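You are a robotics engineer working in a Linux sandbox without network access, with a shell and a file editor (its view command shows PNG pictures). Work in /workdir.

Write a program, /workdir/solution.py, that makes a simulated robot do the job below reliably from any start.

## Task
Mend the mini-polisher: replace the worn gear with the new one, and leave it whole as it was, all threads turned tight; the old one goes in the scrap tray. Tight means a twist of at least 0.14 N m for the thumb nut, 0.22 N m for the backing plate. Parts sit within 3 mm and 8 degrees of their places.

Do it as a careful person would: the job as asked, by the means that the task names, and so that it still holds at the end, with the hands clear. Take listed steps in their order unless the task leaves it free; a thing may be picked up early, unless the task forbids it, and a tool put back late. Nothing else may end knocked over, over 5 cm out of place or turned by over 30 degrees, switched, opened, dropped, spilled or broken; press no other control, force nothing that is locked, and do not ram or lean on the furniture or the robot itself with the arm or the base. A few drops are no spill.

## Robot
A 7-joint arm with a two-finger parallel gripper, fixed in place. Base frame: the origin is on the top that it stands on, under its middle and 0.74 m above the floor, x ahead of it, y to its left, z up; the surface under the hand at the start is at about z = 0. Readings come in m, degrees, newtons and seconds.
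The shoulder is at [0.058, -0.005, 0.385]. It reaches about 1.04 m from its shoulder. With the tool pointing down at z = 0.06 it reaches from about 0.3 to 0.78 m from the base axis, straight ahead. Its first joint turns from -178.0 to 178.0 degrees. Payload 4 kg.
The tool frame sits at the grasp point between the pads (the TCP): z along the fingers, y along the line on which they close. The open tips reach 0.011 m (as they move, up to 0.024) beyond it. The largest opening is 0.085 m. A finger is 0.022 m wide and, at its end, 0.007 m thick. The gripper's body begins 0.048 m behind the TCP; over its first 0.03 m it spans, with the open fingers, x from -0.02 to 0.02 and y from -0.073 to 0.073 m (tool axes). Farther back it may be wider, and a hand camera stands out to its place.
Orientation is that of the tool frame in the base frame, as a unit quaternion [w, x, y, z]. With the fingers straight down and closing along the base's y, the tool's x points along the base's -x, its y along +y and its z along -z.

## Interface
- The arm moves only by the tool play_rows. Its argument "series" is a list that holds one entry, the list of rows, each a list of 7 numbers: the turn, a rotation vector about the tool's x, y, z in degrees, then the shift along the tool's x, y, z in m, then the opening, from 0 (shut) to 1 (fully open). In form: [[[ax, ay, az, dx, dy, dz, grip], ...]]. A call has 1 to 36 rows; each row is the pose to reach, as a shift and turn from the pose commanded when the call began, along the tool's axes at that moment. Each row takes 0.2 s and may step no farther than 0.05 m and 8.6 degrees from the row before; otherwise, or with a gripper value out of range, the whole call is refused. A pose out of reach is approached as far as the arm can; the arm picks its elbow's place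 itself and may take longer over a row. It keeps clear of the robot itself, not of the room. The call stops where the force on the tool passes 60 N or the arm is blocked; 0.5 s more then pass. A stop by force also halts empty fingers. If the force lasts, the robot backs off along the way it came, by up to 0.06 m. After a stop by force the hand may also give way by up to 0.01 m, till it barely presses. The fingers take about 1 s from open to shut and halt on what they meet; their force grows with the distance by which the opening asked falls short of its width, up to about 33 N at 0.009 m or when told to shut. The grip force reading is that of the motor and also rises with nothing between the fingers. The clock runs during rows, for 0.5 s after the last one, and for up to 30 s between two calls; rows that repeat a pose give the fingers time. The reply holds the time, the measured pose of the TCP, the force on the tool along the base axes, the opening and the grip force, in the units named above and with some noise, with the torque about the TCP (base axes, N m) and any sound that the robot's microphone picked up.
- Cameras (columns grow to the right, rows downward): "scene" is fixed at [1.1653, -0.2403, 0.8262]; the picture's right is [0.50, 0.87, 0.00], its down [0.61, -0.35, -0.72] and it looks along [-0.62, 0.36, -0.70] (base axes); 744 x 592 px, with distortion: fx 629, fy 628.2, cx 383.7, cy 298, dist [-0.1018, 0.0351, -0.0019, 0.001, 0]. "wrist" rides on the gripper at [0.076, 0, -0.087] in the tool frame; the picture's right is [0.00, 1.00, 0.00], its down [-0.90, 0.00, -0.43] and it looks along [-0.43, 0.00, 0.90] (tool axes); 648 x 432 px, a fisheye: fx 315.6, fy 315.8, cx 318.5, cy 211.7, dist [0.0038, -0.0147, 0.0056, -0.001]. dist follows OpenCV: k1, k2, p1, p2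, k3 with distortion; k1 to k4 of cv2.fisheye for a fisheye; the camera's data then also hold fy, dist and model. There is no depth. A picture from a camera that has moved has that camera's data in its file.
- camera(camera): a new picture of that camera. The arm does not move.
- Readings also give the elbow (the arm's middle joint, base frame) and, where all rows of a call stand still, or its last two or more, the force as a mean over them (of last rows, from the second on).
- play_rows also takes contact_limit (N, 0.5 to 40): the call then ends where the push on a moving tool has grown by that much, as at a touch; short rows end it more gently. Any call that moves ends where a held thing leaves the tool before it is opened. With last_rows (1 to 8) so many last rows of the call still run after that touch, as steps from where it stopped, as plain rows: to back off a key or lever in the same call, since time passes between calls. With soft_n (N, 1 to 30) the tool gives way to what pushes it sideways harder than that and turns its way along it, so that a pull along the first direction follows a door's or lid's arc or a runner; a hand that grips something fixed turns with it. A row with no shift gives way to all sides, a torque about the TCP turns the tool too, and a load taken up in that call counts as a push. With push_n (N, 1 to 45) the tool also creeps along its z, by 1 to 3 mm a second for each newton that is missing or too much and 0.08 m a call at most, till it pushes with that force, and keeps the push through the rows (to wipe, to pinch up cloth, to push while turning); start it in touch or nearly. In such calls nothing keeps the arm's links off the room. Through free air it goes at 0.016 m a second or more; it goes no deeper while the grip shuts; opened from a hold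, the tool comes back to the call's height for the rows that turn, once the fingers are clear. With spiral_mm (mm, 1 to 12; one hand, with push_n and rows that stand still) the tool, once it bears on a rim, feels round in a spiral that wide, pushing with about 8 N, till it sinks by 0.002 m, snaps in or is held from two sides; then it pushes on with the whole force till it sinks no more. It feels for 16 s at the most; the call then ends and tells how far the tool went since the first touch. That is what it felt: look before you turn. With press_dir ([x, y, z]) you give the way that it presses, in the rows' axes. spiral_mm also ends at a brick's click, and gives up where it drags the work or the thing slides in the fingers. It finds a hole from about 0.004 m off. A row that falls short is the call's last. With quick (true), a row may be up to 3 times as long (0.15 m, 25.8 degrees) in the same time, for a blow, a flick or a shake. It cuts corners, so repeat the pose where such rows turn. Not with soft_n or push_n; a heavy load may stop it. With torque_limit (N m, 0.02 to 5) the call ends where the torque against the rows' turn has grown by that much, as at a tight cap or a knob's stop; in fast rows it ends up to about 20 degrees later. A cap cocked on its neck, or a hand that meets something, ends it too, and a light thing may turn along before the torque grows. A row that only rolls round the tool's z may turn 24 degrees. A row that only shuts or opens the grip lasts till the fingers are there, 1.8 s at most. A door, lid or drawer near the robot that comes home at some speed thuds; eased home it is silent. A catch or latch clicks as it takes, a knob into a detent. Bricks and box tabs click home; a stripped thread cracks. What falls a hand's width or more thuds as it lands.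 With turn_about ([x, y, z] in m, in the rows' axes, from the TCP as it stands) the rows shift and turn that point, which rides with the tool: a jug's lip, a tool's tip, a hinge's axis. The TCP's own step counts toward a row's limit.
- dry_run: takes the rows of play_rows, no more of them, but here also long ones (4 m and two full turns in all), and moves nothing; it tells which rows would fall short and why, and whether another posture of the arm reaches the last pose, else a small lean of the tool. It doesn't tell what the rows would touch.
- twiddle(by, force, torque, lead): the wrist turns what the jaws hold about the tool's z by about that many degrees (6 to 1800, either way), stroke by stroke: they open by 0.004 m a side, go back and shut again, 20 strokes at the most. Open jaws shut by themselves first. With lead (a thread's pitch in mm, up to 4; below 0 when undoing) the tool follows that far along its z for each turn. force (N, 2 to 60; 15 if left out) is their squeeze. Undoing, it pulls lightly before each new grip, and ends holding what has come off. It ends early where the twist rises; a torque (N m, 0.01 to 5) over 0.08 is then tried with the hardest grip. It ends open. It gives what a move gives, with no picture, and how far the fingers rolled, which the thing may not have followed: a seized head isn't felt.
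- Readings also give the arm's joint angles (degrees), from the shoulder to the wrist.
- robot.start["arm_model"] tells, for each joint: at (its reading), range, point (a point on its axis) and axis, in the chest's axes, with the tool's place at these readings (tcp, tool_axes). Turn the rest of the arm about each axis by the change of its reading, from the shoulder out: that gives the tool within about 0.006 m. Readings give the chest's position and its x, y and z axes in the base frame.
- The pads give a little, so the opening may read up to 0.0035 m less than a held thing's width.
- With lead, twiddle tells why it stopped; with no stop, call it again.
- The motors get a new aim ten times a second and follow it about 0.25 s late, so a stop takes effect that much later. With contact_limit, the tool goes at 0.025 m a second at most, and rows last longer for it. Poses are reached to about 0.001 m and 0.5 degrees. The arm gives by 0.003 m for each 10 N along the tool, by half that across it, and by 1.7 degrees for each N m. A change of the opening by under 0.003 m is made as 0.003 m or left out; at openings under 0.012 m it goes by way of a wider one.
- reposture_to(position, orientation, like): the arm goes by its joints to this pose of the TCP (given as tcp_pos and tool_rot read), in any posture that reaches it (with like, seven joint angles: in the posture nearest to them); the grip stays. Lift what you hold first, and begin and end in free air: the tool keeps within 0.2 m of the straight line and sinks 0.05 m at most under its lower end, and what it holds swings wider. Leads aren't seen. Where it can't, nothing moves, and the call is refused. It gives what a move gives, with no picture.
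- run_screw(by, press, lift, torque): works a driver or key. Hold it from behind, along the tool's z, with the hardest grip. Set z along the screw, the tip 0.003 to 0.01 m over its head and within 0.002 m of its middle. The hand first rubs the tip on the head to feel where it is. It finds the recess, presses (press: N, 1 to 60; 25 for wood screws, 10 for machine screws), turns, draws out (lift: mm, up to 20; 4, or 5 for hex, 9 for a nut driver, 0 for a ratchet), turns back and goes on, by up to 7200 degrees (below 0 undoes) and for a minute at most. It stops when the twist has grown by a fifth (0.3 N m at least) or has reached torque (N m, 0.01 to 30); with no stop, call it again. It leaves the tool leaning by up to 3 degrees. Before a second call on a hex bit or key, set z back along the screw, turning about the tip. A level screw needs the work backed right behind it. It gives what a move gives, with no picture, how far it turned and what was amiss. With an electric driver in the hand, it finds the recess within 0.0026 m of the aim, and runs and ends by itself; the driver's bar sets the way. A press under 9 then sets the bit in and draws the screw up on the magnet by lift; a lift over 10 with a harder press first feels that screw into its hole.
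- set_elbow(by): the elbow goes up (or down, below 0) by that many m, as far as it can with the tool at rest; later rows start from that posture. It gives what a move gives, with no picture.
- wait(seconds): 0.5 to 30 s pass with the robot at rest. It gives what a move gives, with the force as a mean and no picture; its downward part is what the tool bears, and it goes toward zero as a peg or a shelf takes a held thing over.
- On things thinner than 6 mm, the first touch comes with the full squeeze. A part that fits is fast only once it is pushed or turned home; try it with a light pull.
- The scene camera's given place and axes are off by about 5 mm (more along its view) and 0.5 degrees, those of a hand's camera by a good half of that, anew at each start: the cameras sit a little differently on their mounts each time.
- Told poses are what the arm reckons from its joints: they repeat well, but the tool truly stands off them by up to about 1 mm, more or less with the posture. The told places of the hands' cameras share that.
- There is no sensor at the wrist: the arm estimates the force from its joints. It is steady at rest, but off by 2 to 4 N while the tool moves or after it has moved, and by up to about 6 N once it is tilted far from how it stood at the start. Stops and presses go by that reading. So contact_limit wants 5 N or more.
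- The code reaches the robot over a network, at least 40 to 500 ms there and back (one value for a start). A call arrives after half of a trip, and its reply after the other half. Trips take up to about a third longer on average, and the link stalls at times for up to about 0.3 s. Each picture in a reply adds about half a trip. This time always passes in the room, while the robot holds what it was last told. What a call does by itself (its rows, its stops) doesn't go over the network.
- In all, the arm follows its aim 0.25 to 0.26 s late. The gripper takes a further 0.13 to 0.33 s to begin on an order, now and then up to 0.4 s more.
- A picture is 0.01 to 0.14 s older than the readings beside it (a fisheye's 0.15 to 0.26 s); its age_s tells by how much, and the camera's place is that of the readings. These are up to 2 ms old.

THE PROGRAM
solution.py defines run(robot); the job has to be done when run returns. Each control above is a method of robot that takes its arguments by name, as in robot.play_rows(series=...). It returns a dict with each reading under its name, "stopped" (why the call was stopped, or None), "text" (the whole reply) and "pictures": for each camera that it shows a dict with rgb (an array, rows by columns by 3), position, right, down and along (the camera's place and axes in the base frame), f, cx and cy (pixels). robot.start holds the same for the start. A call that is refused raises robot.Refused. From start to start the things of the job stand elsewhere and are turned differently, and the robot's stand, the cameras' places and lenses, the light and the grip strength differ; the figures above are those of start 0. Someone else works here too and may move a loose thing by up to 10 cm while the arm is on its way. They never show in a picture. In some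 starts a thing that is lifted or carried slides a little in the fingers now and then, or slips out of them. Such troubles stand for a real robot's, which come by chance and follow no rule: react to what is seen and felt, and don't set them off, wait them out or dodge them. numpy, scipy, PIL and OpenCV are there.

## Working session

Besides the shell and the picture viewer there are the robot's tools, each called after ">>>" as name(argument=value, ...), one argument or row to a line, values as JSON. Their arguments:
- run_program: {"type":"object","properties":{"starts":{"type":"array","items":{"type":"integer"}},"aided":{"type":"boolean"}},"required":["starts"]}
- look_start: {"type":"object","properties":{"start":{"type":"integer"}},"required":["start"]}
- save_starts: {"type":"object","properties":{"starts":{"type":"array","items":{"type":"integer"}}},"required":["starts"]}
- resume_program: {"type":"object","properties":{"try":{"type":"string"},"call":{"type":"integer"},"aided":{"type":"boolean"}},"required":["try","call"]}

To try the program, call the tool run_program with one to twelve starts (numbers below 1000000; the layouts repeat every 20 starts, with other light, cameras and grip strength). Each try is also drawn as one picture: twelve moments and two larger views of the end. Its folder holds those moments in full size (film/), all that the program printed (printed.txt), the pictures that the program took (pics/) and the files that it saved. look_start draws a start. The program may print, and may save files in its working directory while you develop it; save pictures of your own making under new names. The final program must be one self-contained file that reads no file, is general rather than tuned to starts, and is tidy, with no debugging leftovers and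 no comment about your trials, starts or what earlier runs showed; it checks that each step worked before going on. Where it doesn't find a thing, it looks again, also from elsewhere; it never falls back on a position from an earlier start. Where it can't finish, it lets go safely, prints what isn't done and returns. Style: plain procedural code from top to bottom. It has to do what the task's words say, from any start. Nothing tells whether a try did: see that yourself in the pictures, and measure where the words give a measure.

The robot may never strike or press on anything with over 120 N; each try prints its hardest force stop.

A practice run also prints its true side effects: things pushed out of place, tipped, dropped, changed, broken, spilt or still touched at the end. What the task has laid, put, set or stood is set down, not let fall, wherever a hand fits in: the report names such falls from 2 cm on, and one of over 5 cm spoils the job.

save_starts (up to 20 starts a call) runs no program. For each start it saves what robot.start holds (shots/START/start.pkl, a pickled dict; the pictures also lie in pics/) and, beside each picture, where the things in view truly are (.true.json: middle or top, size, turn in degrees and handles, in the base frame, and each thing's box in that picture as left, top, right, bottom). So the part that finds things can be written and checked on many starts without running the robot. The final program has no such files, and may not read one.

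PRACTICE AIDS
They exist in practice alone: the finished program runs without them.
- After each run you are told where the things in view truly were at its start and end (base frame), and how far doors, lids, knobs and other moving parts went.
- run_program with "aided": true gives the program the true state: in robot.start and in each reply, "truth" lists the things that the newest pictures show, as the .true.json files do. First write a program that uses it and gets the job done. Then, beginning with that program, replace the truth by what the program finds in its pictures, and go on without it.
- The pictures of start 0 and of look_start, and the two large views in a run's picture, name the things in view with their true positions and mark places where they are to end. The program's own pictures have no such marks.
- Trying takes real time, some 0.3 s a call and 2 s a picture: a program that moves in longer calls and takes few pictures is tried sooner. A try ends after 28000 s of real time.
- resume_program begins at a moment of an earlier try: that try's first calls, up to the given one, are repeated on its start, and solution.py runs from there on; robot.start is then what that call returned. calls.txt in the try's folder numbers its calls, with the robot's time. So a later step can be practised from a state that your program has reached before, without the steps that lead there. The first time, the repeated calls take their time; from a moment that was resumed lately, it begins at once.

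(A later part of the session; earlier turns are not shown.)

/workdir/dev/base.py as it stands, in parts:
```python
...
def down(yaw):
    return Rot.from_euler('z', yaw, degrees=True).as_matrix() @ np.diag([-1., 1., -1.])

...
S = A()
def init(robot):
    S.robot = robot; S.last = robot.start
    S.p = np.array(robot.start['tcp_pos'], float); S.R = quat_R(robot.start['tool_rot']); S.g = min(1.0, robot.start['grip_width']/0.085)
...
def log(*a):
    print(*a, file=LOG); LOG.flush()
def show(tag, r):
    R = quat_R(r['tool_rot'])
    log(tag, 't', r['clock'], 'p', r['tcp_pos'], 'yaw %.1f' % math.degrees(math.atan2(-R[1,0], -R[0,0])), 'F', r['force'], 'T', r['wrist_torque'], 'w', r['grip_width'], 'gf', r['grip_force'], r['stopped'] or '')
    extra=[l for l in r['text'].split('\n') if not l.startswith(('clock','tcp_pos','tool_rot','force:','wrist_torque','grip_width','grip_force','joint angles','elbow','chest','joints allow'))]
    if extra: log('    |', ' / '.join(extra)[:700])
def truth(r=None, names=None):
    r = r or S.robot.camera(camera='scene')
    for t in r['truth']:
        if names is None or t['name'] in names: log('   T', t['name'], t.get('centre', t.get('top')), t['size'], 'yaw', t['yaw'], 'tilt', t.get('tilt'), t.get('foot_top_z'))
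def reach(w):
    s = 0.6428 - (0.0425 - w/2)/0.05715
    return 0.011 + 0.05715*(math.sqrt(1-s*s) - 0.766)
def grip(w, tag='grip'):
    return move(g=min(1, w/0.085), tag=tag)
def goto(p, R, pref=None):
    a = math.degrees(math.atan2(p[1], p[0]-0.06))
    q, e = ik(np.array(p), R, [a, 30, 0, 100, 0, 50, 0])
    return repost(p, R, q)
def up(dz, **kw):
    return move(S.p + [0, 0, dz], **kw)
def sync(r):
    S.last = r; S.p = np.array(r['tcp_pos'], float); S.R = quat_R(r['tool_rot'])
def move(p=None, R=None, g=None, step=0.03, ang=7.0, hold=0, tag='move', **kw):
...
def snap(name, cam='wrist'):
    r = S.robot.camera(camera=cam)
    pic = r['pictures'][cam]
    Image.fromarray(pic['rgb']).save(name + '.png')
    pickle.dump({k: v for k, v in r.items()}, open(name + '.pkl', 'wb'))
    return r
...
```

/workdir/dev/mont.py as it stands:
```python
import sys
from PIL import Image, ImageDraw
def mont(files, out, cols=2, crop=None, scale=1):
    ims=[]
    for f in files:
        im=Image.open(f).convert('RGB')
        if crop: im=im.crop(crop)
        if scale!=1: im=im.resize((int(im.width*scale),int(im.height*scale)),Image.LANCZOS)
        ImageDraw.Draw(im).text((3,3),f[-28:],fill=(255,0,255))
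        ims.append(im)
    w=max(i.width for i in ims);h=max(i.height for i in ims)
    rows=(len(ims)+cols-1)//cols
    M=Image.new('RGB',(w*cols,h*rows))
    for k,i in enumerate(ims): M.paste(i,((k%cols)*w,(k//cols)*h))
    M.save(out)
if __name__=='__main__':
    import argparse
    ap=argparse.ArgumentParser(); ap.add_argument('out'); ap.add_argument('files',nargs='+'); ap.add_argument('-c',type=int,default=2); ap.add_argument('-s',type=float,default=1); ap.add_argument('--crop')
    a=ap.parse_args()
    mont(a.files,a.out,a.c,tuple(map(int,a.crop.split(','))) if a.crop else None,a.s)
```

>>> run_program(
  starts=[0],
  aided=true,
)

```text
start 0: the program ran to its end; ended at 114 s after 40 calls; force stops 0; side effects: none; picture: runs/004_start0/film.png
truly, at the start (base frame, m): new gear middle [0.313, 0.261, 0.011], turned 82.0 degrees; gear cover middle [0.49, 0.14, 0.087], turned 0.0 degrees; grease seal middle [0.49, 0.14, 0.103], turned 0.0 degrees; dust collar middle [0.49, 0.14, 0.113], turned 0.0 degrees; foam pad middle [0.49, 0.14, 0.154], turned 0.0 degrees; thumb nut middle [0.49, 0.094, 0.096], turned 0.0 degrees; thumb nut middle [0.49, 0.186, 0.096], turned 0.0 degrees; backing plate middle [0.49, 0.14, 0.13], turned 0.0 degrees; scrap tray top [0.855, 0.21, 0.004], turned 0.0 degrees; leaflet middle [0.586, 0.409, 0.133], turned 2.0 degrees
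truly, at the end (base frame, m): new gear middle [0.313, 0.261, 0.011], turned 82.0 degrees; gear cover middle [0.49, 0.14, 0.087], turned 0.0 degrees; grease seal middle [0.49, 0.14, 0.103], turned 0.0 degrees; dust collar middle [0.49, 0.14, 0.113], turned 0.0 degrees; foam pad middle [0.62, -0.02, 0.011], turned 0.0 degrees; thumb nut middle [0.49, 0.094, 0.096], turned 0.0 degrees; thumb nut middle [0.49, 0.186, 0.096], turned 0.0 degrees; backing plate middle [0.49, 0.14, 0.132], turned 0.0 degrees; scrap tray top [0.855, 0.21, 0.004], turned 0.0 degrees; leaflet middle [0.586, 0.409, 0.133], turned 2.0 degrees; scrap tray middle [0.855, 0.21, 0.015], turned 0.0 degrees
```

```bash
cd /workdir; cat $(ls -d runs/*/ | tail -1)log.txt
```

```text
repost t 8.5 p [0.4903, 0.1, 0.3297] yaw -179.8 F [-1.2, -1.0, -0.6] T [0.03, -0.16, -0.13] w 0.0853 gf 0.0 
move t 12.5 p [0.4906, -0.0497, 0.0348] yaw -179.8 F [0.5, -0.3, 1.5] T [0.03, 0.05, 0.08] w 0.0853 gf 0.0 
    | mean force: [0.43, -0.25, 0.93]
touch 0.085 t 16.6 p [0.4907, -0.0492, 0.0108] yaw -179.8 F [-0.1, -0.9, 1.2] T [0.16, -0.01, -0.1] w 0.0853 gf 0.3 stopped in row 15: the force on the tool changed by as much as was asked; the commanded pose now lies on the row's line, as far along as the tool got
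    | stopped in row 15: the force on the tool changed by as much as was asked; the commanded pose now lies on the row's line, as far along as the tool got
move t 17.7 p [0.4904, -0.0491, 0.0206] yaw -179.8 F [0.2, 0.4, -1.8] T [0.04, 0.09, -0.17] w 0.0853 gf 0.1 
move t 19.5 p [0.4894, -0.0501, 0.0346] yaw -179.8 F [0.1, 0.4, -0.7] T [0.02, 0.11, -0.12] w 0.0552 gf 0.0 
    | mean force: [0.01, 0.24, -0.39]
touch 0.055 t 22.5 p [0.4895, -0.05, 0.0199] yaw -179.8 F [-1.1, -0.4, 1.5] T [0.15, 0.07, -0.06] w 0.0552 gf 0.3 stopped in row 10: the force on the tool changed by as much as was asked; the commanded pose now lies on the row's line, as far along as the tool got
    | stopped in row 10: the force on the tool changed by as much as was asked; the commanded pose now lies on the row's line, as far along as the tool got
move t 23.7 p [0.4893, -0.0501, 0.0295] yaw -179.8 F [-0.1, -0.3, -1.0] T [0.0, -0.01, -0.1] w 0.0552 gf 0.0 
move t 25.4 p [0.4905, -0.0504, 0.035] yaw -179.8 F [0.3, 0.6, -1.3] T [-0.07, 0.2, -0.18] w 0.0252 gf 0.1 
    | mean force: [0.14, 0.65, -1.16]
touch 0.025 t 27.9 p [0.4907, -0.0505, 0.0239] yaw -179.8 F [-0.8, -0.4, 1.0] T [0.06, -0.13, -0.11] w 0.0252 gf 0.1 stopped in row 8: the force on the tool changed by as much as was asked; the commanded pose now lies on the row's line, as far along as the tool got
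    | stopped in row 8: the force on the tool changed by as much as was asked; the commanded pose now lies on the row's line, as far along as the tool got
move t 29.1 p [0.49, -0.0504, 0.0337] yaw -179.8 F [1.0, 0.7, -0.2] T [-0.08, 0.21, -0.3] w 0.0252 gf 0.1 
move t 31.5 p [0.4891, -0.05, 0.234] yaw -179.8 F [0.5, -0.6, -0.7] T [0.03, 0.34, -0.08] w 0.0724 gf 0.0 
move t 33.9 p [0.4897, 0.1402, 0.2105] yaw -179.8 F [-0.8, -1.0, -0.7] T [0.07, -0.17, -0.15] w 0.0724 gf 0.1 
move t 36.0 p [0.4893, 0.1401, 0.1656] yaw -179.8 F [1.1, -0.4, 1.2] T [0.09, 0.21, -0.06] w 0.0721 gf 0.0 
grip t 38.5 p [0.4894, 0.1402, 0.1665] yaw -179.7 F [-0.5, 0.9, 2.2] T [0.13, 0.32, -0.05] w 0.0545 gf 1.1 
    | mean force: [0.52, 0.26, 1.72]
grip t 40.0 p [0.4899, 0.1404, 0.1671] yaw 179.8 F [0.6, 0.1, 2.7] T [0.07, 0.2, -0.02] w 0.05 gf 2.0 
    | mean force: [0.14, 0.8, 2.28]
grip t 41.6 p [0.49, 0.1404, 0.1674] yaw 179.8 F [0.6, -0.3, 4.5] T [0.02, 0.18, -0.04] w 0.0467 gf 1.9 
    | mean force: [0.79, -0.1, 4.12]
pull t 43.9 p [0.49, 0.1404, 0.1672] yaw 179.8 F [1.9, -0.1, -1.0] T [0.05, 0.17, -0.03] w 0.0467 gf 1.6 
    | mean force: [2.03, 0.13, -0.67]
pull t 45.6 p [0.4898, 0.1403, 0.1701] yaw 179.8 F [-0.7, 0.4, -0.4] T [-0.07, 0.03, -0.16] w 0.0467 gf 1.0 
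    | mean force: [-0.6, 0.4, -0.3]
pull t 47.2 p [0.49, 0.1404, 0.1722] yaw 179.8 F [-0.6, 1.2, -0.9] T [-0.12, 0.01, -0.04] w 0.0467 gf 1.4 
    | mean force: [-0.52, 1.05, -0.82]
pull t 48.8 p [0.4898, 0.1405, 0.174] yaw 179.8 F [0.2, 0.5, -0.8] T [-0.09, 0.09, -0.15] w 0.0467 gf 1.6 
    | mean force: [0.19, 0.65, -0.68]
pull t 50.3 p [0.4899, 0.1404, 0.1761] yaw 179.8 F [-0.1, 0.0, -0.7] T [-0.1, 0.02, -0.21] w 0.0467 gf 2.0 
    | mean force: [-0.07, 0.07, -0.79]
pull t 51.8 p [0.4895, 0.1406, 0.1784] yaw 179.8 F [-0.2, 0.1, -1.3] T [-0.1, 0.13, -0.17] w 0.0467 gf 1.2 
    | mean force: [0.04, -0.1, -1.09]
pull t 53.4 p [0.4895, 0.1404, 0.1803] yaw 179.8 F [0.7, -0.1, -1.2] T [-0.14, 0.16, -0.07] w 0.0467 gf 1.3 
    | mean force: [0.46, -0.28, -1.16]
pull t 55.0 p [0.4896, 0.1405, 0.182] yaw 179.8 F [0.2, -1.0, -1.1] T [0.09, 0.14, -0.15] w 0.0467 gf 0.9 
    | mean force: [0.23, -1.01, -0.96]
move t 56.3 p [0.4898, 0.1399, 0.2124] yaw 179.8 F [0.0, 0.5, -0.6] T [-0.07, 0.17, -0.1] w 0.0467 gf 1.6 
   T new gear [0.313, 0.261, 0.011] [0.051, 0.051, 0.022] yaw 82.0 tilt 0 [0.0, 0.022]
   T gear cover [0.49, 0.14, 0.087] [0.058, 0.113, 0.024] yaw 0.0 tilt 0 [0.075, 0.099]
   T grease seal [0.49, 0.14, 0.103] [0.027, 0.027, 0.008] yaw 0.0 tilt 0 [0.099, 0.107]
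   T dust collar [0.49, 0.14, 0.113] [0.032, 0.032, 0.012] yaw 0.0 tilt 0 [0.107, 0.119]
   T foam pad [0.49, 0.14, 0.198] [0.056, 0.056, 0.022] yaw 0.0 tilt 0 [0.187, 0.209]
   T thumb nut [0.49, 0.094, 0.096] [0.022, 0.022, 0.026] yaw 0.0 tilt 0 [0.083, 0.109]
   T thumb nut [0.49, 0.186, 0.096] [0.022, 0.022, 0.026] yaw 0.0 tilt 0 [0.083, 0.109]
   T backing plate [0.49, 0.14, 0.13] [0.05, 0.05, 0.023] yaw 0.0 tilt 0 [0.119, 0.142]
   T scrap tray [0.855, 0.21, 0.004] [0.124, 0.104] yaw 0.0 tilt None None
   T leaflet [0.586, 0.409, 0.133] [0.42, 0.193, 0.265] yaw 2.0 tilt 0 [0.0, 0.265]
   T scrap tray [0.855, 0.21, 0.015] [0.13, 0.11, 0.03] yaw 0.0 tilt 0 [0.0, 0.03]
move t 59.7 p [0.6192, -0.0211, 0.21] yaw 179.9 F [0.1, 0.2, -0.4] T [0.04, -0.05, -0.15] w 0.0467 gf 1.8 
move t 61.9 p [0.6196, -0.0205, 0.0355] yaw 179.9 F [-1.1, 0.4, 0.4] T [-0.05, -0.11, -0.2] w 0.0467 gf 1.9 
setdown t 64.9 p [0.6206, -0.0202, 0.0217] yaw 179.9 F [-0.6, 0.6, -0.4] T [-0.19, -0.02, -0.12] w 0.0467 gf 1.8 stopped in row 10: the force on the tool changed by as much as was asked; the commanded pose now lies on the row's line, as far along as the tool got
    | stopped in row 10: the force on the tool changed by as much as was asked; the commanded pose now lies on the row's line, as far along as the tool got
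grip t 66.7 p [0.6206, -0.0201, 0.0217] yaw 179.9 F [-0.4, 0.7, -1.0] T [-0.21, -0.03, -0.13] w 0.0704 gf 0.0 
    | mean force: [-0.45, 0.61, -1.02]
move t 69.1 p [0.6203, -0.0203, 0.2224] yaw 179.9 F [-0.2, -0.6, -0.8] T [0.14, -0.03, -0.15] w 0.0704 gf 0.0 
move t 71.6 p [0.4892, 0.1399, 0.2108] yaw 179.9 F [1.1, 0.1, -0.8] T [0.1, 0.03, 0.04] w 0.0704 gf 0.0 
   T new gear [0.313, 0.261, 0.011] [0.051, 0.051, 0.022] yaw 82.0 tilt 0 [0.0, 0.022]
   T gear cover [0.49, 0.14, 0.087] [0.058, 0.113, 0.024] yaw 0.0 tilt 0 [0.075, 0.099]
   T grease seal [0.49, 0.14, 0.103] [0.027, 0.027, 0.008] yaw 0.0 tilt 0 [0.099, 0.107]
   T dust collar [0.49, 0.14, 0.113] [0.032, 0.032, 0.012] yaw 0.0 tilt 0 [0.107, 0.119]
   T foam pad [0.62, -0.02, 0.011] [0.056, 0.056, 0.022] yaw 0.0 tilt 0 [0.0, 0.022]
   T thumb nut [0.49, 0.094, 0.096] [0.022, 0.022, 0.026] yaw 0.0 tilt 0 [0.083, 0.109]
   T thumb nut [0.49, 0.186, 0.096] [0.022, 0.022, 0.026] yaw 0.0 tilt 0 [0.083, 0.109]
   T backing plate [0.49, 0.14, 0.13] [0.05, 0.05, 0.023] yaw 0.0 tilt 0 [0.119, 0.142]
   T scrap tray [0.855, 0.21, 0.004] [0.124, 0.104] yaw 0.0 tilt None None
   T leaflet [0.586, 0.409, 0.133] [0.42, 0.193, 0.265] yaw 2.0 tilt 0 [0.0, 0.265]
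   T scrap tray [0.855, 0.21, 0.015] [0.13, 0.11, 0.03] yaw 0.0 tilt 0 [0.0, 0.03]
move t 73.9 p [0.4896, 0.1397, 0.1552] yaw 179.9 F [-0.1, -0.6, 0.6] T [0.22, 0.09, -0.08] w 0.0704 gf 0.0 
twiddle t 112.8 p [0.4899, 0.1405, 0.1577] yaw -0.5 F [-0.1, -0.3, -0.9] T [0.02, 0.08, -0.06] w 0.0736 gf 0.0 
    | mean force: [-0.21, -0.2, -0.78] / fingers rolled: -360.0 / strokes: 4
   T new gear [0.313, 0.261, 0.011] [0.051, 0.051, 0.022] yaw 82.0 tilt 0 [0.0, 0.022]
   T gear cover [0.49, 0.14, 0.087] [0.058, 0.113, 0.024] yaw 0.0 tilt 0 [0.075, 0.099]
   T grease seal [0.49, 0.14, 0.103] [0.027, 0.027, 0.008] yaw 0.0 tilt 0 [0.099, 0.107]
   T dust collar [0.49, 0.14, 0.113] [0.032, 0.032, 0.012] yaw 0.0 tilt 0 [0.107, 0.119]
   T foam pad [0.62, -0.02, 0.011] [0.056, 0.056, 0.022] yaw 0.0 tilt 0 [0.0, 0.022]
   T thumb nut [0.49, 0.094, 0.096] [0.022, 0.022, 0.026] yaw 0.0 tilt 0 [0.083, 0.109]
   T thumb nut [0.49, 0.186, 0.096] [0.022, 0.022, 0.026] yaw 0.0 tilt 0 [0.083, 0.109]
   T backing plate [0.49, 0.14, 0.132] [0.05, 0.05, 0.023] yaw 0.0 tilt 0 [0.12, 0.143]
   T scrap tray [0.855, 0.21, 0.004] [0.124, 0.104] yaw 0.0 tilt None None
   T leaflet [0.586, 0.409, 0.133] [0.42, 0.193, 0.265] yaw 2.0 tilt 0 [0.0, 0.265]
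   T scrap tray [0.855, 0.21, 0.015] [0.13, 0.11, 0.03] yaw 0.0 tilt 0 [0.0, 0.03]
```

```bash
cd /workdir; cat > dev/e1.py <<'EOF'
def run(robot):
    init(robot)
    log(robot.start.keys(), robot.start['joint angles'])
    for i in range(6):
        r = robot.twiddle(by=-360, force=30, lead=-1.25); show('twiddle', r); sync(r); log(r['joint angles'])
        truth(snap('plate%d' % i), ['backing plate'])
        if r['grip_width'] < 0.052: break
    S.g = 0
    up(0.03); truth(snap('plate_up'), ['backing plate'])
EOF
cat dev/base.py dev/e1.py > solution.py
```

```text
(no output)
```

>>> resume_program(
  try="004_start0",
  call=40,
  aided=true,
)

```text
start 0: the program ran to its end; ended at 219 s after 8 calls; force stops 0; side effects: mini plate is still touched; picture: runs/005_start0/film.png
truly, at the start (base frame, m): new gear middle [0.313, 0.261, 0.011], turned 82.0 degrees; gear cover middle [0.49, 0.14, 0.087], turned 0.0 degrees; grease seal middle [0.49, 0.14, 0.103], turned 0.0 degrees; dust collar middle [0.49, 0.14, 0.113], turned 0.0 degrees; foam pad middle [0.49, 0.14, 0.154], turned 0.0 degrees; thumb nut middle [0.49, 0.094, 0.096], turned 0.0 degrees; thumb nut middle [0.49, 0.186, 0.096], turned 0.0 degrees; backing plate middle [0.49, 0.14, 0.13], turned 0.0 degrees; scrap tray top [0.855, 0.21, 0.004], turned 0.0 degrees; leaflet middle [0.586, 0.409, 0.133], turned 2.0 degrees
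truly, at the end (base frame, m): new gear middle [0.313, 0.261, 0.011], turned 82.0 degrees; gear cover middle [0.49, 0.14, 0.087], turned 0.0 degrees; grease seal middle [0.49, 0.14, 0.103], turned 0.0 degrees; dust collar middle [0.49, 0.14, 0.113], turned 0.0 degrees; foam pad middle [0.62, -0.02, 0.011], turned 0.0 degrees; thumb nut middle [0.49, 0.094, 0.096], turned 0.0 degrees; thumb nut middle [0.49, 0.186, 0.096], turned 0.0 degrees; backing plate middle [0.49, 0.14, 0.17], turned -130.0 degrees; scrap tray top [0.855, 0.21, 0.004], turned 0.0 degrees; leaflet middle [0.586, 0.409, 0.133], turned 2.0 degrees; scrap tray middle [0.855, 0.21, 0.015], turned 0.0 degrees
```

```bash
cd /workdir; cat $(ls -d runs/*/ | tail -1)log.txt
```

```text
dict_keys(['stopped', 'text', 'clock', 'tcp_pos', 'tool_rot', 'force', 'wrist_torque', 'grip_width', 'grip_force', 'joint angles', 'elbow', 'chest position', 'chest axes', 'taken', 'truth', 'pictures', 'arm_model']) [-11.1, 48.4, -46.7, 102.9, 45.7, 49.6, 121.8]
twiddle t 153.3 p [0.4888, 0.1406, 0.1604] yaw -0.5 F [0.1, -0.5, 0.0] T [0.1, 0.15, -0.01] w 0.0736 gf 0.1 
    | mean force: [0.22, -0.35, 0.12] / fingers rolled: -360.0 / strokes: 3
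[-11.3, 47.8, -46.6, 103.3, 45.0, 49.0, 122.4]
   T backing plate [0.49, 0.14, 0.133] [0.05, 0.05, 0.023] yaw 1.0 tilt 0 [0.122, 0.145]
twiddle t 193.8 p [0.4896, 0.1406, 0.1629] yaw -0.5 F [-0.4, 0.3, 0.2] T [-0.02, -0.11, -0.08] w 0.0736 gf 0.1 
    | mean force: [-0.45, 0.42, 0.17] / fingers rolled: -360.0 / strokes: 3
[-11.3, 47.7, -46.7, 102.8, 44.4, 49.7, 123.1]
   T backing plate [0.49, 0.14, 0.135] [0.05, 0.05, 0.023] yaw 1.0 tilt 0 [0.123, 0.146]
twiddle t 216.0 p [0.4895, 0.1401, 0.1688] yaw 49.5 F [-1.2, -0.4, -1.6] T [-0.01, -0.18, -0.14] w 0.05 gf 32.3 it has come off its thread and is still held
    | fingers rolled: -230.0 / strokes: 2 / stopped: it has come off its thread and is still held
[-16.6, 52.9, -58.2, 102.1, 52.9, 57.4, 166.2]
   T backing plate [0.49, 0.14, 0.14] [0.05, 0.05, 0.023] yaw -130.0 tilt 1 [0.129, 0.152]
move t 217.9 p [0.4891, 0.1406, 0.1993] yaw 49.5 F [-0.2, -0.4, -1.2] T [0.15, -0.04, -0.15] w 0.05 gf 32.8 
   T backing plate [0.49, 0.14, 0.17] [0.05, 0.05, 0.023] yaw -130.0 tilt 1 [0.158, 0.182]
```

```bash
cd /workdir; cat >> dev/base.py <<'EOF'
def roll(deg, dz=0.0, per=20.0, tag='roll', **kw):
    n = max(1, math.ceil(abs(deg)/per))
    rows = [[0, 0, deg*(i+1)/n, 0, 0, dz*(i+1)/n, S.g] for i in range(n)]
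    r = S.robot.play_rows(series=[rows], **kw); S.last = r
    show(tag, r); log('       J', r['joint angles'])
    if r['stopped']: sync(r)
    else:
        S.p = S.p + S.R[:, 2]*dz; S.R = S.R @ Rot.from_euler('z', deg, degrees=True).as_matrix()
    return r
def setdown(xy, z, opening, zt=0.2):
    move([S.p[0], S.p[1], max(zt, S.p[2])]); move([*xy, max(zt, S.p[2])]); move([*xy, z+0.008])
    move([*xy, z-0.008], step=0.002, contact_limit=5, tag='setdown')
    grip(opening); move([*xy, zt])
EOF
cat > dev/e1.py <<'EOF'
def run(robot):
    init(robot); S.g = 0
    c = np.array([0.49, 0.14])
    goto([*c, 0.21], down(180))
    setdown([0.54, -0.02], 0.04, 0.065)
    move([*c, 0.18], g=0.045/0.085); truth(snap('collar0'), ['backing plate'])
    move([*c, 0.1085+0.0234]); snap('collar1')
    grip(0); 
    for i in range(3): up(0.003, hold=2, tag='pull')
    up(0.04); truth(snap('collar2'), ['dust collar'])
    setdown([0.47, -0.02], 0.025, 0.042, 0.18)
    move([*c, 0.18], g=0.04/0.085); truth(snap('seal0'), ['dust collar'])
    move([*c, 0.1+0.0238]); snap('seal1')
    grip(0.024); 
    for i in range(3): up(0.003, hold=2, tag='pull')
    up(0.045); truth(snap('seal2'), ['grease seal'])
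    setdown([0.41, -0.02], 0.025, 0.04, 0.18)
    n = np.array([0.49, 0.094])
    move([*n, 0.17], g=0.032/0.085); truth(snap('nut0'), ['grease seal'])
    roll(150)
    move([*n, 0.098+0.024]); snap('nut1')
    for k in range(5):
        grip(0)
        roll(-300, dz=-0.00125*300/360)
        truth(S.robot.camera(camera='wrist'), ['thumb nut'])
        up(0.002, hold=2, tag='pull'); up(-0.002)
        grip(0.032)
        roll(300)
EOF
cat dev/base.py dev/e1.py > solution.py
```

```text
(no output)
```

>>> resume_program(
  try="005_start0",
  call=48,
  aided=true,
)

```text
start 0: the program ran to its end; ended at 389 s after 79 calls; force stops 0; side effects: none; picture: runs/006_start0/film.png
truly, at the start (base frame, m): new gear middle [0.313, 0.261, 0.011], turned 82.0 degrees; gear cover middle [0.49, 0.14, 0.087], turned 0.0 degrees; grease seal middle [0.49, 0.14, 0.103], turned 0.0 degrees; dust collar middle [0.49, 0.14, 0.113], turned 0.0 degrees; foam pad middle [0.49, 0.14, 0.154], turned 0.0 degrees; thumb nut middle [0.49, 0.094, 0.096], turned 0.0 degrees; thumb nut middle [0.49, 0.186, 0.096], turned 0.0 degrees; backing plate middle [0.49, 0.14, 0.13], turned 0.0 degrees; scrap tray top [0.855, 0.21, 0.004], turned 0.0 degrees; leaflet middle [0.586, 0.409, 0.133], turned 2.0 degrees
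truly, at the end (base frame, m): new gear middle [0.313, 0.261, 0.011], turned 82.0 degrees; gear cover middle [0.49, 0.14, 0.087], turned 0.0 degrees; grease seal middle [0.411, -0.02, 0.004], turned 0.0 degrees; dust collar middle [0.471, -0.021, 0.006], turned 0.0 degrees; foam pad middle [0.62, -0.02, 0.011], turned 0.0 degrees; thumb nut middle [0.49, 0.094, 0.1], turned 56.0 degrees; thumb nut middle [0.49, 0.186, 0.096], turned 0.0 degrees; backing plate middle [0.539, -0.02, 0.012], turned 1.0 degrees; scrap tray top [0.855, 0.21, 0.004], turned 0.0 degrees; leaflet middle [0.586, 0.409, 0.133], turned 2.0 degrees; scrap tray middle [0.855, 0.21, 0.015], turned 0.0 degrees
```

```bash
cd /workdir; cat $(ls -d runs/*/ | tail -1)log.txt | grep -v "^move" | cut -c1-170;  tail -3 runs/005_start0/calls.txt
```

```text
repost t 229.0 p [0.4898, 0.1396, 0.2098] yaw -179.7 F [-0.3, -0.8, -0.3] T [0.14, 0.23, -0.12] w 0.05 gf 32.2 
    | mean force: [-0.16, -0.81, -0.49]
setdown t 236.8 p [0.5389, -0.0196, 0.0399] yaw 179.8 F [-0.6, 0.1, 0.9] T [0.13, -0.08, -0.03] w 0.05 gf 32.4 stopped in row 6: the force on the tool changed by as much 
    | stopped in row 6: the force on the tool changed by as much as was asked; the commanded pose now lies on the row's line, as far along as the tool got
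grip t 238.4 p [0.5389, -0.0197, 0.0399] yaw 179.8 F [-0.2, 0.1, 0.4] T [0.12, -0.07, -0.04] w 0.0656 gf 0.1 
    | mean force: [-0.34, 0.26, 0.52]
   T backing plate [0.539, -0.02, 0.012] [0.05, 0.05, 0.023] yaw 1.0 tilt 0 [0.0, 0.023]
grip t 247.5 p [0.4892, 0.1398, 0.1323] yaw 179.8 F [-0.5, 1.0, 0.6] T [-0.03, -0.02, -0.1] w 0.032 gf 32.9 
    | mean force: [-0.43, 0.85, 0.48]
pull t 249.1 p [0.4893, 0.1398, 0.135] yaw 179.8 F [-1.2, 0.5, -0.8] T [-0.04, -0.25, -0.1] w 0.032 gf 32.9 
    | mean force: [-1.04, 0.62, -0.66]
pull t 250.6 p [0.4888, 0.1397, 0.1381] yaw 179.8 F [-0.2, -0.5, -0.8] T [0.14, -0.01, 0.0] w 0.032 gf 32.9 
    | mean force: [-0.31, -0.56, -0.81]
pull t 252.2 p [0.4894, 0.1396, 0.1411] yaw 179.8 F [-0.3, -0.8, -1.8] T [-0.01, 0.01, -0.08] w 0.032 gf 32.6 
    | mean force: [-0.43, -0.54, -1.62]
   T dust collar [0.49, 0.14, 0.162] [0.032, 0.032, 0.012] yaw 0.0 tilt 0 [0.156, 0.168]
    | mean force: [-0.62, 0.21, -0.12]
setdown t 262.1 p [0.47, -0.0205, 0.025] yaw 179.8 F [-0.9, 0.6, 1.0] T [0.02, -0.15, 0.01] w 0.032 gf 32.9 stopped in row 7: the force on the tool changed by as much as 
    | stopped in row 7: the force on the tool changed by as much as was asked; the commanded pose now lies on the row's line, as far along as the tool got
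grip t 263.7 p [0.4699, -0.0205, 0.0249] yaw 179.8 F [-0.9, 0.7, 0.4] T [0.0, -0.13, 0.01] w 0.042 gf 0.0 
    | mean force: [-0.81, 0.6, 0.72]
   T dust collar [0.471, -0.021, 0.006] [0.032, 0.032, 0.012] yaw 0.0 tilt 0 [0.0, 0.012]
grip t 274.6 p [0.4893, 0.1406, 0.1244] yaw 179.9 F [1.3, 0.9, -0.5] T [0.23, 0.0, -0.13] w 0.0268 gf 17.8 
    | mean force: [0.75, -0.11, -0.4]
pull t 276.1 p [0.4894, 0.14, 0.1251] yaw 179.9 F [1.3, -0.4, -6.5] T [0.14, 0.06, -0.05] w 0.0268 gf 17.8 
    | mean force: [1.75, 0.24, -6.05]
pull t 277.7 p [0.4896, 0.1396, 0.128] yaw 179.9 F [-0.8, 0.0, -7.4] T [-0.08, -0.12, -0.02] w 0.0268 gf 17.1 
    | mean force: [-1.08, 0.12, -7.54]
pull t 279.4 p [0.4895, 0.1396, 0.1314] yaw 179.9 F [-0.2, -0.3, -7.1] T [-0.07, 0.03, 0.06] w 0.0268 gf 17.0 
    | mean force: [-0.32, -0.23, -7.34]
   T grease seal [0.49, 0.14, 0.157] [0.027, 0.027, 0.008] yaw 0.0 tilt 0 [0.152, 0.161]
setdown t 290.4 p [0.4105, -0.0204, 0.0258] yaw 179.9 F [-0.5, 0.1, 0.9] T [0.1, 0.02, -0.12] w 0.0268 gf 17.8 stopped in row 6: the force on the tool changed by as much 
    | stopped in row 6: the force on the tool changed by as much as was asked; the commanded pose now lies on the row's line, as far along as the tool got
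grip t 292.2 p [0.4104, -0.0203, 0.0257] yaw 179.9 F [-0.4, 0.3, 0.5] T [0.07, 0.04, -0.12] w 0.04 gf 0.0 
    | mean force: [-0.56, 0.21, 0.55]
   T grease seal [0.411, -0.02, 0.004] [0.027, 0.027, 0.008] yaw 0.0 tilt 0 [0.0, 0.008]
roll t 301.6 p [0.4895, 0.0947, 0.1696] yaw 29.8 F [0.7, 0.0, -0.6] T [-0.03, 0.11, -0.15] w 0.032 gf 0.1 
       J [54.5, 56.4, 72.5, 108.0, -60.6, 65.6, -108.5]
grip t 306.5 p [0.4894, 0.0938, 0.1217] yaw 30.1 F [-1.7, -1.4, 3.0] T [0.08, 0.25, -0.1] w 0.022 gf 32.8 
    | mean force: [-0.12, 0.03, 0.78]
roll t 311.2 p [0.489, 0.095, 0.1226] yaw -29.8 F [-3.9, 0.4, -0.4] T [0.07, 0.14, -0.04] w 0.022 gf 33.0 
       J [-18.7, 53.8, -49.9, 106.3, 55.5, 48.4, 89.8]
   T thumb nut [0.49, 0.094, 0.097] [0.022, 0.022, 0.026] yaw -61.0 tilt 0 [0.084, 0.11]
   T thumb nut [0.49, 0.186, 0.096] [0.022, 0.022, 0.026] yaw 0.0 tilt 0 [0.083, 0.109]
pull t 313.4 p [0.489, 0.095, 0.1226] yaw -29.5 F [-2.9, 0.7, -2.8] T [0.08, 0.15, -0.02] w 0.022 gf 33.0 
    | mean force: [-2.82, 0.72, -2.78]
grip t 316.2 p [0.4901, 0.0951, 0.1222] yaw -30.1 F [-0.3, 0.2, -0.6] T [-0.03, 0.02, 0.1] w 0.032 gf 0.0 
    | mean force: [-1.54, 0.41, -0.69]
roll t 321.0 p [0.4896, 0.0953, 0.1218] yaw 29.9 F [-0.5, -0.5, -0.4] T [0.15, -0.03, -0.06] w 0.032 gf 0.1 
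       J [47.9, 54.1, 57.0, 109.1, -58.9, 52.3, -110.6]
grip t 322.7 p [0.4896, 0.0942, 0.1226] yaw 29.9 F [0.1, -2.3, 0.6] T [0.1, -0.02, -0.1] w 0.022 gf 32.6 
    | mean force: [-0.13, -1.47, 0.08]
roll t 327.4 p [0.4893, 0.0947, 0.1234] yaw -29.9 F [-1.9, 0.7, -0.1] T [-0.07, 0.12, -0.16] w 0.022 gf 32.8 
       J [-20.7, 56.0, -54.2, 106.4, 59.4, 51.5, 86.5]
   T thumb nut [0.49, 0.094, 0.098] [0.022, 0.022, 0.026] yaw -121.0 tilt 0 [0.085, 0.111]
   T thumb nut [0.49, 0.186, 0.096] [0.022, 0.022, 0.026] yaw 0.0 tilt 0 [0.083, 0.109]
pull t 329.8 p [0.4894, 0.0947, 0.1234] yaw -30.1 F [0.4, 0.9, -5.8] T [-0.1, 0.13, -0.17] w 0.022 gf 33.1 
    | mean force: [0.41, 0.93, -5.14]
grip t 332.7 p [0.4894, 0.0947, 0.1234] yaw -30.1 F [-0.5, 0.2, -0.1] T [-0.04, 0.14, -0.16] w 0.032 gf 0.0 
    | mean force: [-0.77, 0.23, -0.07]
roll t 337.4 p [0.4895, 0.0954, 0.1236] yaw 29.8 F [0.0, 0.3, -0.3] T [-0.04, 0.04, -0.05] w 0.032 gf 0.0 
       J [46.5, 52.4, 54.3, 109.1, -56.7, 50.4, -112.4]
grip t 339.1 p [0.49, 0.0943, 0.1233] yaw 30.0 F [1.6, -2.5, 0.0] T [0.05, 0.13, -0.07] w 0.022 gf 32.6 
    | mean force: [0.75, -1.35, -0.03]
roll t 343.9 p [0.4896, 0.0946, 0.1243] yaw -29.8 F [-1.1, -1.1, -0.4] T [-0.21, 0.05, -0.12] w 0.022 gf 33.0 
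       J [-18.4, 53.3, -49.6, 106.5, 55.6, 48.1, 89.3]
   T thumb nut [0.49, 0.094, 0.098] [0.022, 0.022, 0.026] yaw 178.0 tilt 0 [0.085, 0.111]
   T thumb nut [0.49, 0.186, 0.096] [0.022, 0.022, 0.026] yaw 0.0 tilt 0 [0.083, 0.109]
pull t 346.2 p [0.4896, 0.0946, 0.1243] yaw -30.1 F [1.4, 0.3, -6.3] T [-0.12, 0.05, -0.13] w 0.022 gf 32.7 
    | mean force: [1.28, 0.3, -5.68]
grip t 348.9 p [0.4897, 0.0946, 0.1243] yaw -30.1 F [0.5, 0.5, -0.5] T [-0.24, 0.03, -0.14] w 0.032 gf 0.1 
    | mean force: [0.28, 0.2, -0.58]
roll t 354.4 p [0.4893, 0.0945, 0.1245] yaw 29.9 F [0.4, 0.1, -0.8] T [-0.12, 0.09, -0.21] w 0.032 gf 0.1 
       J [48.5, 54.6, 58.5, 109.1, -59.4, 53.7, -110.1]
grip t 356.3 p [0.4899, 0.0939, 0.1235] yaw 29.9 F [0.4, -1.0, 0.0] T [-0.23, -0.08, -0.17] w 0.022 gf 32.4 
    | mean force: [0.17, -0.36, -0.4]
roll t 361.1 p [0.4889, 0.0948, 0.1245] yaw -30.0 F [-1.4, 1.8, 0.2] T [0.11, 0.13, -0.04] w 0.022 gf 32.6 
       J [-21.3, 56.6, -55.5, 106.3, 60.2, 52.5, 85.9]
   T thumb nut [0.49, 0.094, 0.099] [0.022, 0.022, 0.026] yaw 117.0 tilt 0 [0.086, 0.112]
   T thumb nut [0.49, 0.186, 0.096] [0.022, 0.022, 0.026] yaw 0.0 tilt 0 [0.083, 0.109]
pull t 363.6 p [0.4889, 0.0948, 0.1245] yaw -30.1 F [0.0, 0.8, -5.7] T [0.11, 0.04, -0.01] w 0.022 gf 32.3 
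    | mean force: [0.22, 0.85, -5.23]
grip t 367.9 p [0.4892, 0.095, 0.125] yaw -30.1 F [-0.5, 0.2, 0.5] T [0.02, 0.01, 0.01] w 0.032 gf 0.0 
    | mean force: [-0.58, 0.24, -0.65]
roll t 372.5 p [0.4904, 0.0952, 0.1259] yaw 29.7 F [0.6, 0.8, 0.2] T [-0.12, 0.16, -0.06] w 0.032 gf 0.0 
       J [47.3, 53.0, 55.9, 108.8, -57.1, 51.7, -112.2]
grip t 374.3 p [0.4895, 0.094, 0.1253] yaw 30.0 F [1.1, -1.6, 0.9] T [-0.16, 0.02, -0.1] w 0.022 gf 32.8 
    | mean force: [0.59, -0.18, 0.48]
roll t 379.0 p [0.4891, 0.0947, 0.1261] yaw -29.9 F [-1.4, 0.7, -1.3] T [-0.01, 0.02, -0.05] w 0.022 gf 33.0 
       J [-21.3, 56.5, -55.7, 106.3, 60.0, 52.8, 86.1]
   T thumb nut [0.49, 0.094, 0.1] [0.022, 0.022, 0.026] yaw 56.0 tilt 0 [0.087, 0.113]
   T thumb nut [0.49, 0.186, 0.096] [0.022, 0.022, 0.026] yaw 0.0 tilt 0 [0.083, 0.109]
pull t 381.4 p [0.4891, 0.0947, 0.1261] yaw -30.0 F [0.7, 0.5, -7.0] T [0.02, 0.01, -0.06] w 0.022 gf 32.7 
    | mean force: [0.86, 0.49, -6.44]
grip t 384.1 p [0.4892, 0.0948, 0.1261] yaw -30.0 F [0.1, 0.0, -1.0] T [0.01, 0.04, -0.07] w 0.0316 gf 0.0 
    | mean force: [-0.06, -0.12, -1.13]
roll t 388.8 p [0.49, 0.0948, 0.1262] yaw 29.7 F [-1.3, -0.1, -0.1] T [0.13, -0.23, -0.05] w 0.032 gf 0.1 
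       J [47.3, 52.9, 56.0, 109.0, -57.4, 51.7, -111.9]
46 216.4 s camera
47 217.9 s play_rows
48 218.4 s camera
```

```bash
cd /workdir/runs/006_start0; python3 ../../dev/mont.py ../../pics/a.png ../004_start0/pad0.png ../004_start0/pad3.png ../004_start0/plate0.png ../005_start0/plate_up.png collar0.png collar1.png collar2.png seal0.png seal1.png seal2.png nut0.png nut1.png -c 4 --crop 170,130,470,400 -s 1.6; tail -2 calls.txt
```

```text
126 384.1 s play_rows
127 388.8 s play_rows
```

View /workdir/pics/a.png

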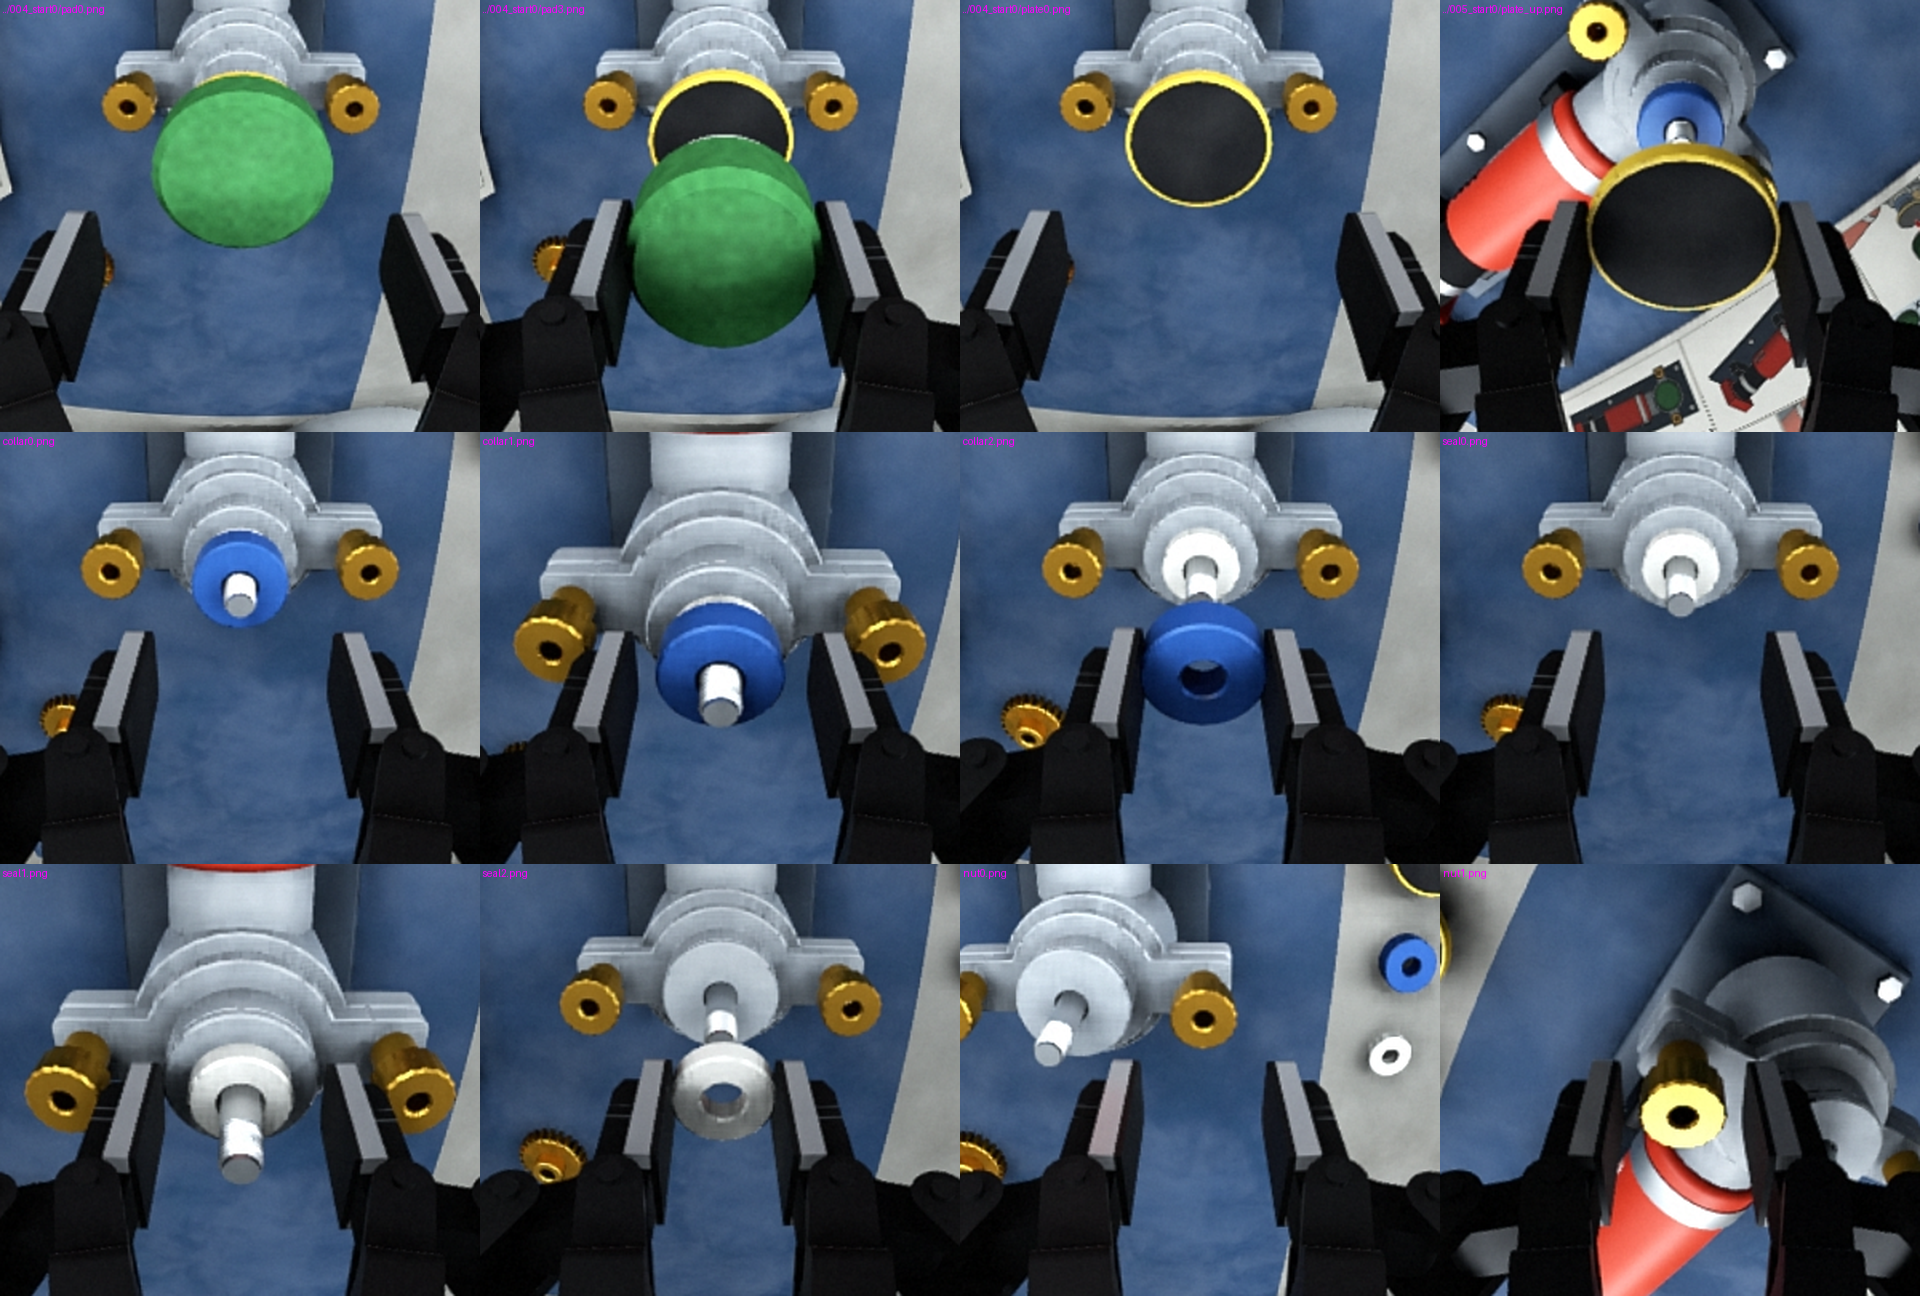

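```bash
cd /workdir; cat > dev/e1.py <<'EOF'
def undo(n):
    for k in range(9):
        grip(0)
        roll(-300, dz=-0.001*300/360)
        r = up(0.003, hold=2, tag='pull')
        if r['mean force'][2] > -3.5:
            return
        up(-0.003)
        grip(0.032)
        roll(300)
def run(robot):
    init(robot)
    c = np.array([0.49, 0.14])
    move([0.49, 0.094, 0.1262], down(30))
    undo(0)
    up(0.004, hold=2, tag='pull'); truth(snap('nutA'), ['thumb nut'])
    up(0.03); roll(150); snap('nutB')
    setdown([0.36, -0.02], 0.034, 0.034, 0.18)
    n = np.array([0.49, 0.186])
    move([*n, 0.17], g=0.032/0.085); truth(snap('nut2'), ['thumb nut'])
    roll(150)
    move([*n, 0.098+0.024])
    undo(0)
    up(0.004, hold=2, tag='pull'); truth(snap('nutC'), ['thumb nut'])
    up(0.03); roll(150)
    setdown([0.36, -0.08], 0.034, 0.034, 0.18)
    move([*c, 0.18], g=0.052/0.085); truth(snap('cover0'), ['thumb nut'])
    roll(90); snap('cover1')
    move([*c, 0.0895+reach(0.04)]); snap('cover2')
    grip(0)
    for i in range(4): up(0.003, hold=2, tag='pull')
    up(0.06); truth(snap('cover3'), ['gear cover', 'bearing'])
    setdown([0.47, -0.10], 0.036, 0.055, 0.2)
    roll(-90)
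    move([*c, 0.16], g=0.042/0.085); truth(snap('bear0'))
EOF
cat dev/base.py dev/e1.py > solution.py
```

```text
(no output)
```

>>> resume_program(
  try="006_start0",
  call=127,
  aided=true,
)

```text
start 0: the program ran to its end; ended at 525 s after 66 calls; force stops 0; side effects: none; picture: runs/007_start0/film.png
truly, at the start (base frame, m): new gear middle [0.313, 0.261, 0.011], turned 82.0 degrees; gear cover middle [0.49, 0.14, 0.087], turned 0.0 degrees; grease seal middle [0.49, 0.14, 0.103], turned 0.0 degrees; dust collar middle [0.49, 0.14, 0.113], turned 0.0 degrees; foam pad middle [0.49, 0.14, 0.154], turned 0.0 degrees; thumb nut middle [0.49, 0.094, 0.096], turned 0.0 degrees; thumb nut middle [0.49, 0.186, 0.096], turned 0.0 degrees; backing plate middle [0.49, 0.14, 0.13], turned 0.0 degrees; scrap tray top [0.855, 0.21, 0.004], turned 0.0 degrees; leaflet middle [0.586, 0.409, 0.133], turned 2.0 degrees
truly, at the end (base frame, m): new gear middle [0.313, 0.261, 0.011], turned 82.0 degrees; gear cover middle [0.49, 0.14, 0.087], turned 0.0 degrees; grease seal middle [0.411, -0.02, 0.004], turned 0.0 degrees; dust collar middle [0.471, -0.021, 0.006], turned 0.0 degrees; foam pad middle [0.62, -0.02, 0.011], turned 0.0 degrees; thumb nut middle [0.36, -0.02, 0.013], turned 83.0 degrees; thumb nut middle [0.49, 0.186, 0.097], turned -129.0 degrees; backing plate middle [0.539, -0.02, 0.012], turned 1.0 degrees; scrap tray top [0.855, 0.21, 0.004], turned 0.0 degrees; leaflet middle [0.586, 0.409, 0.133], turned 2.0 degrees; scrap tray middle [0.855, 0.21, 0.015], turned 0.0 degrees
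```

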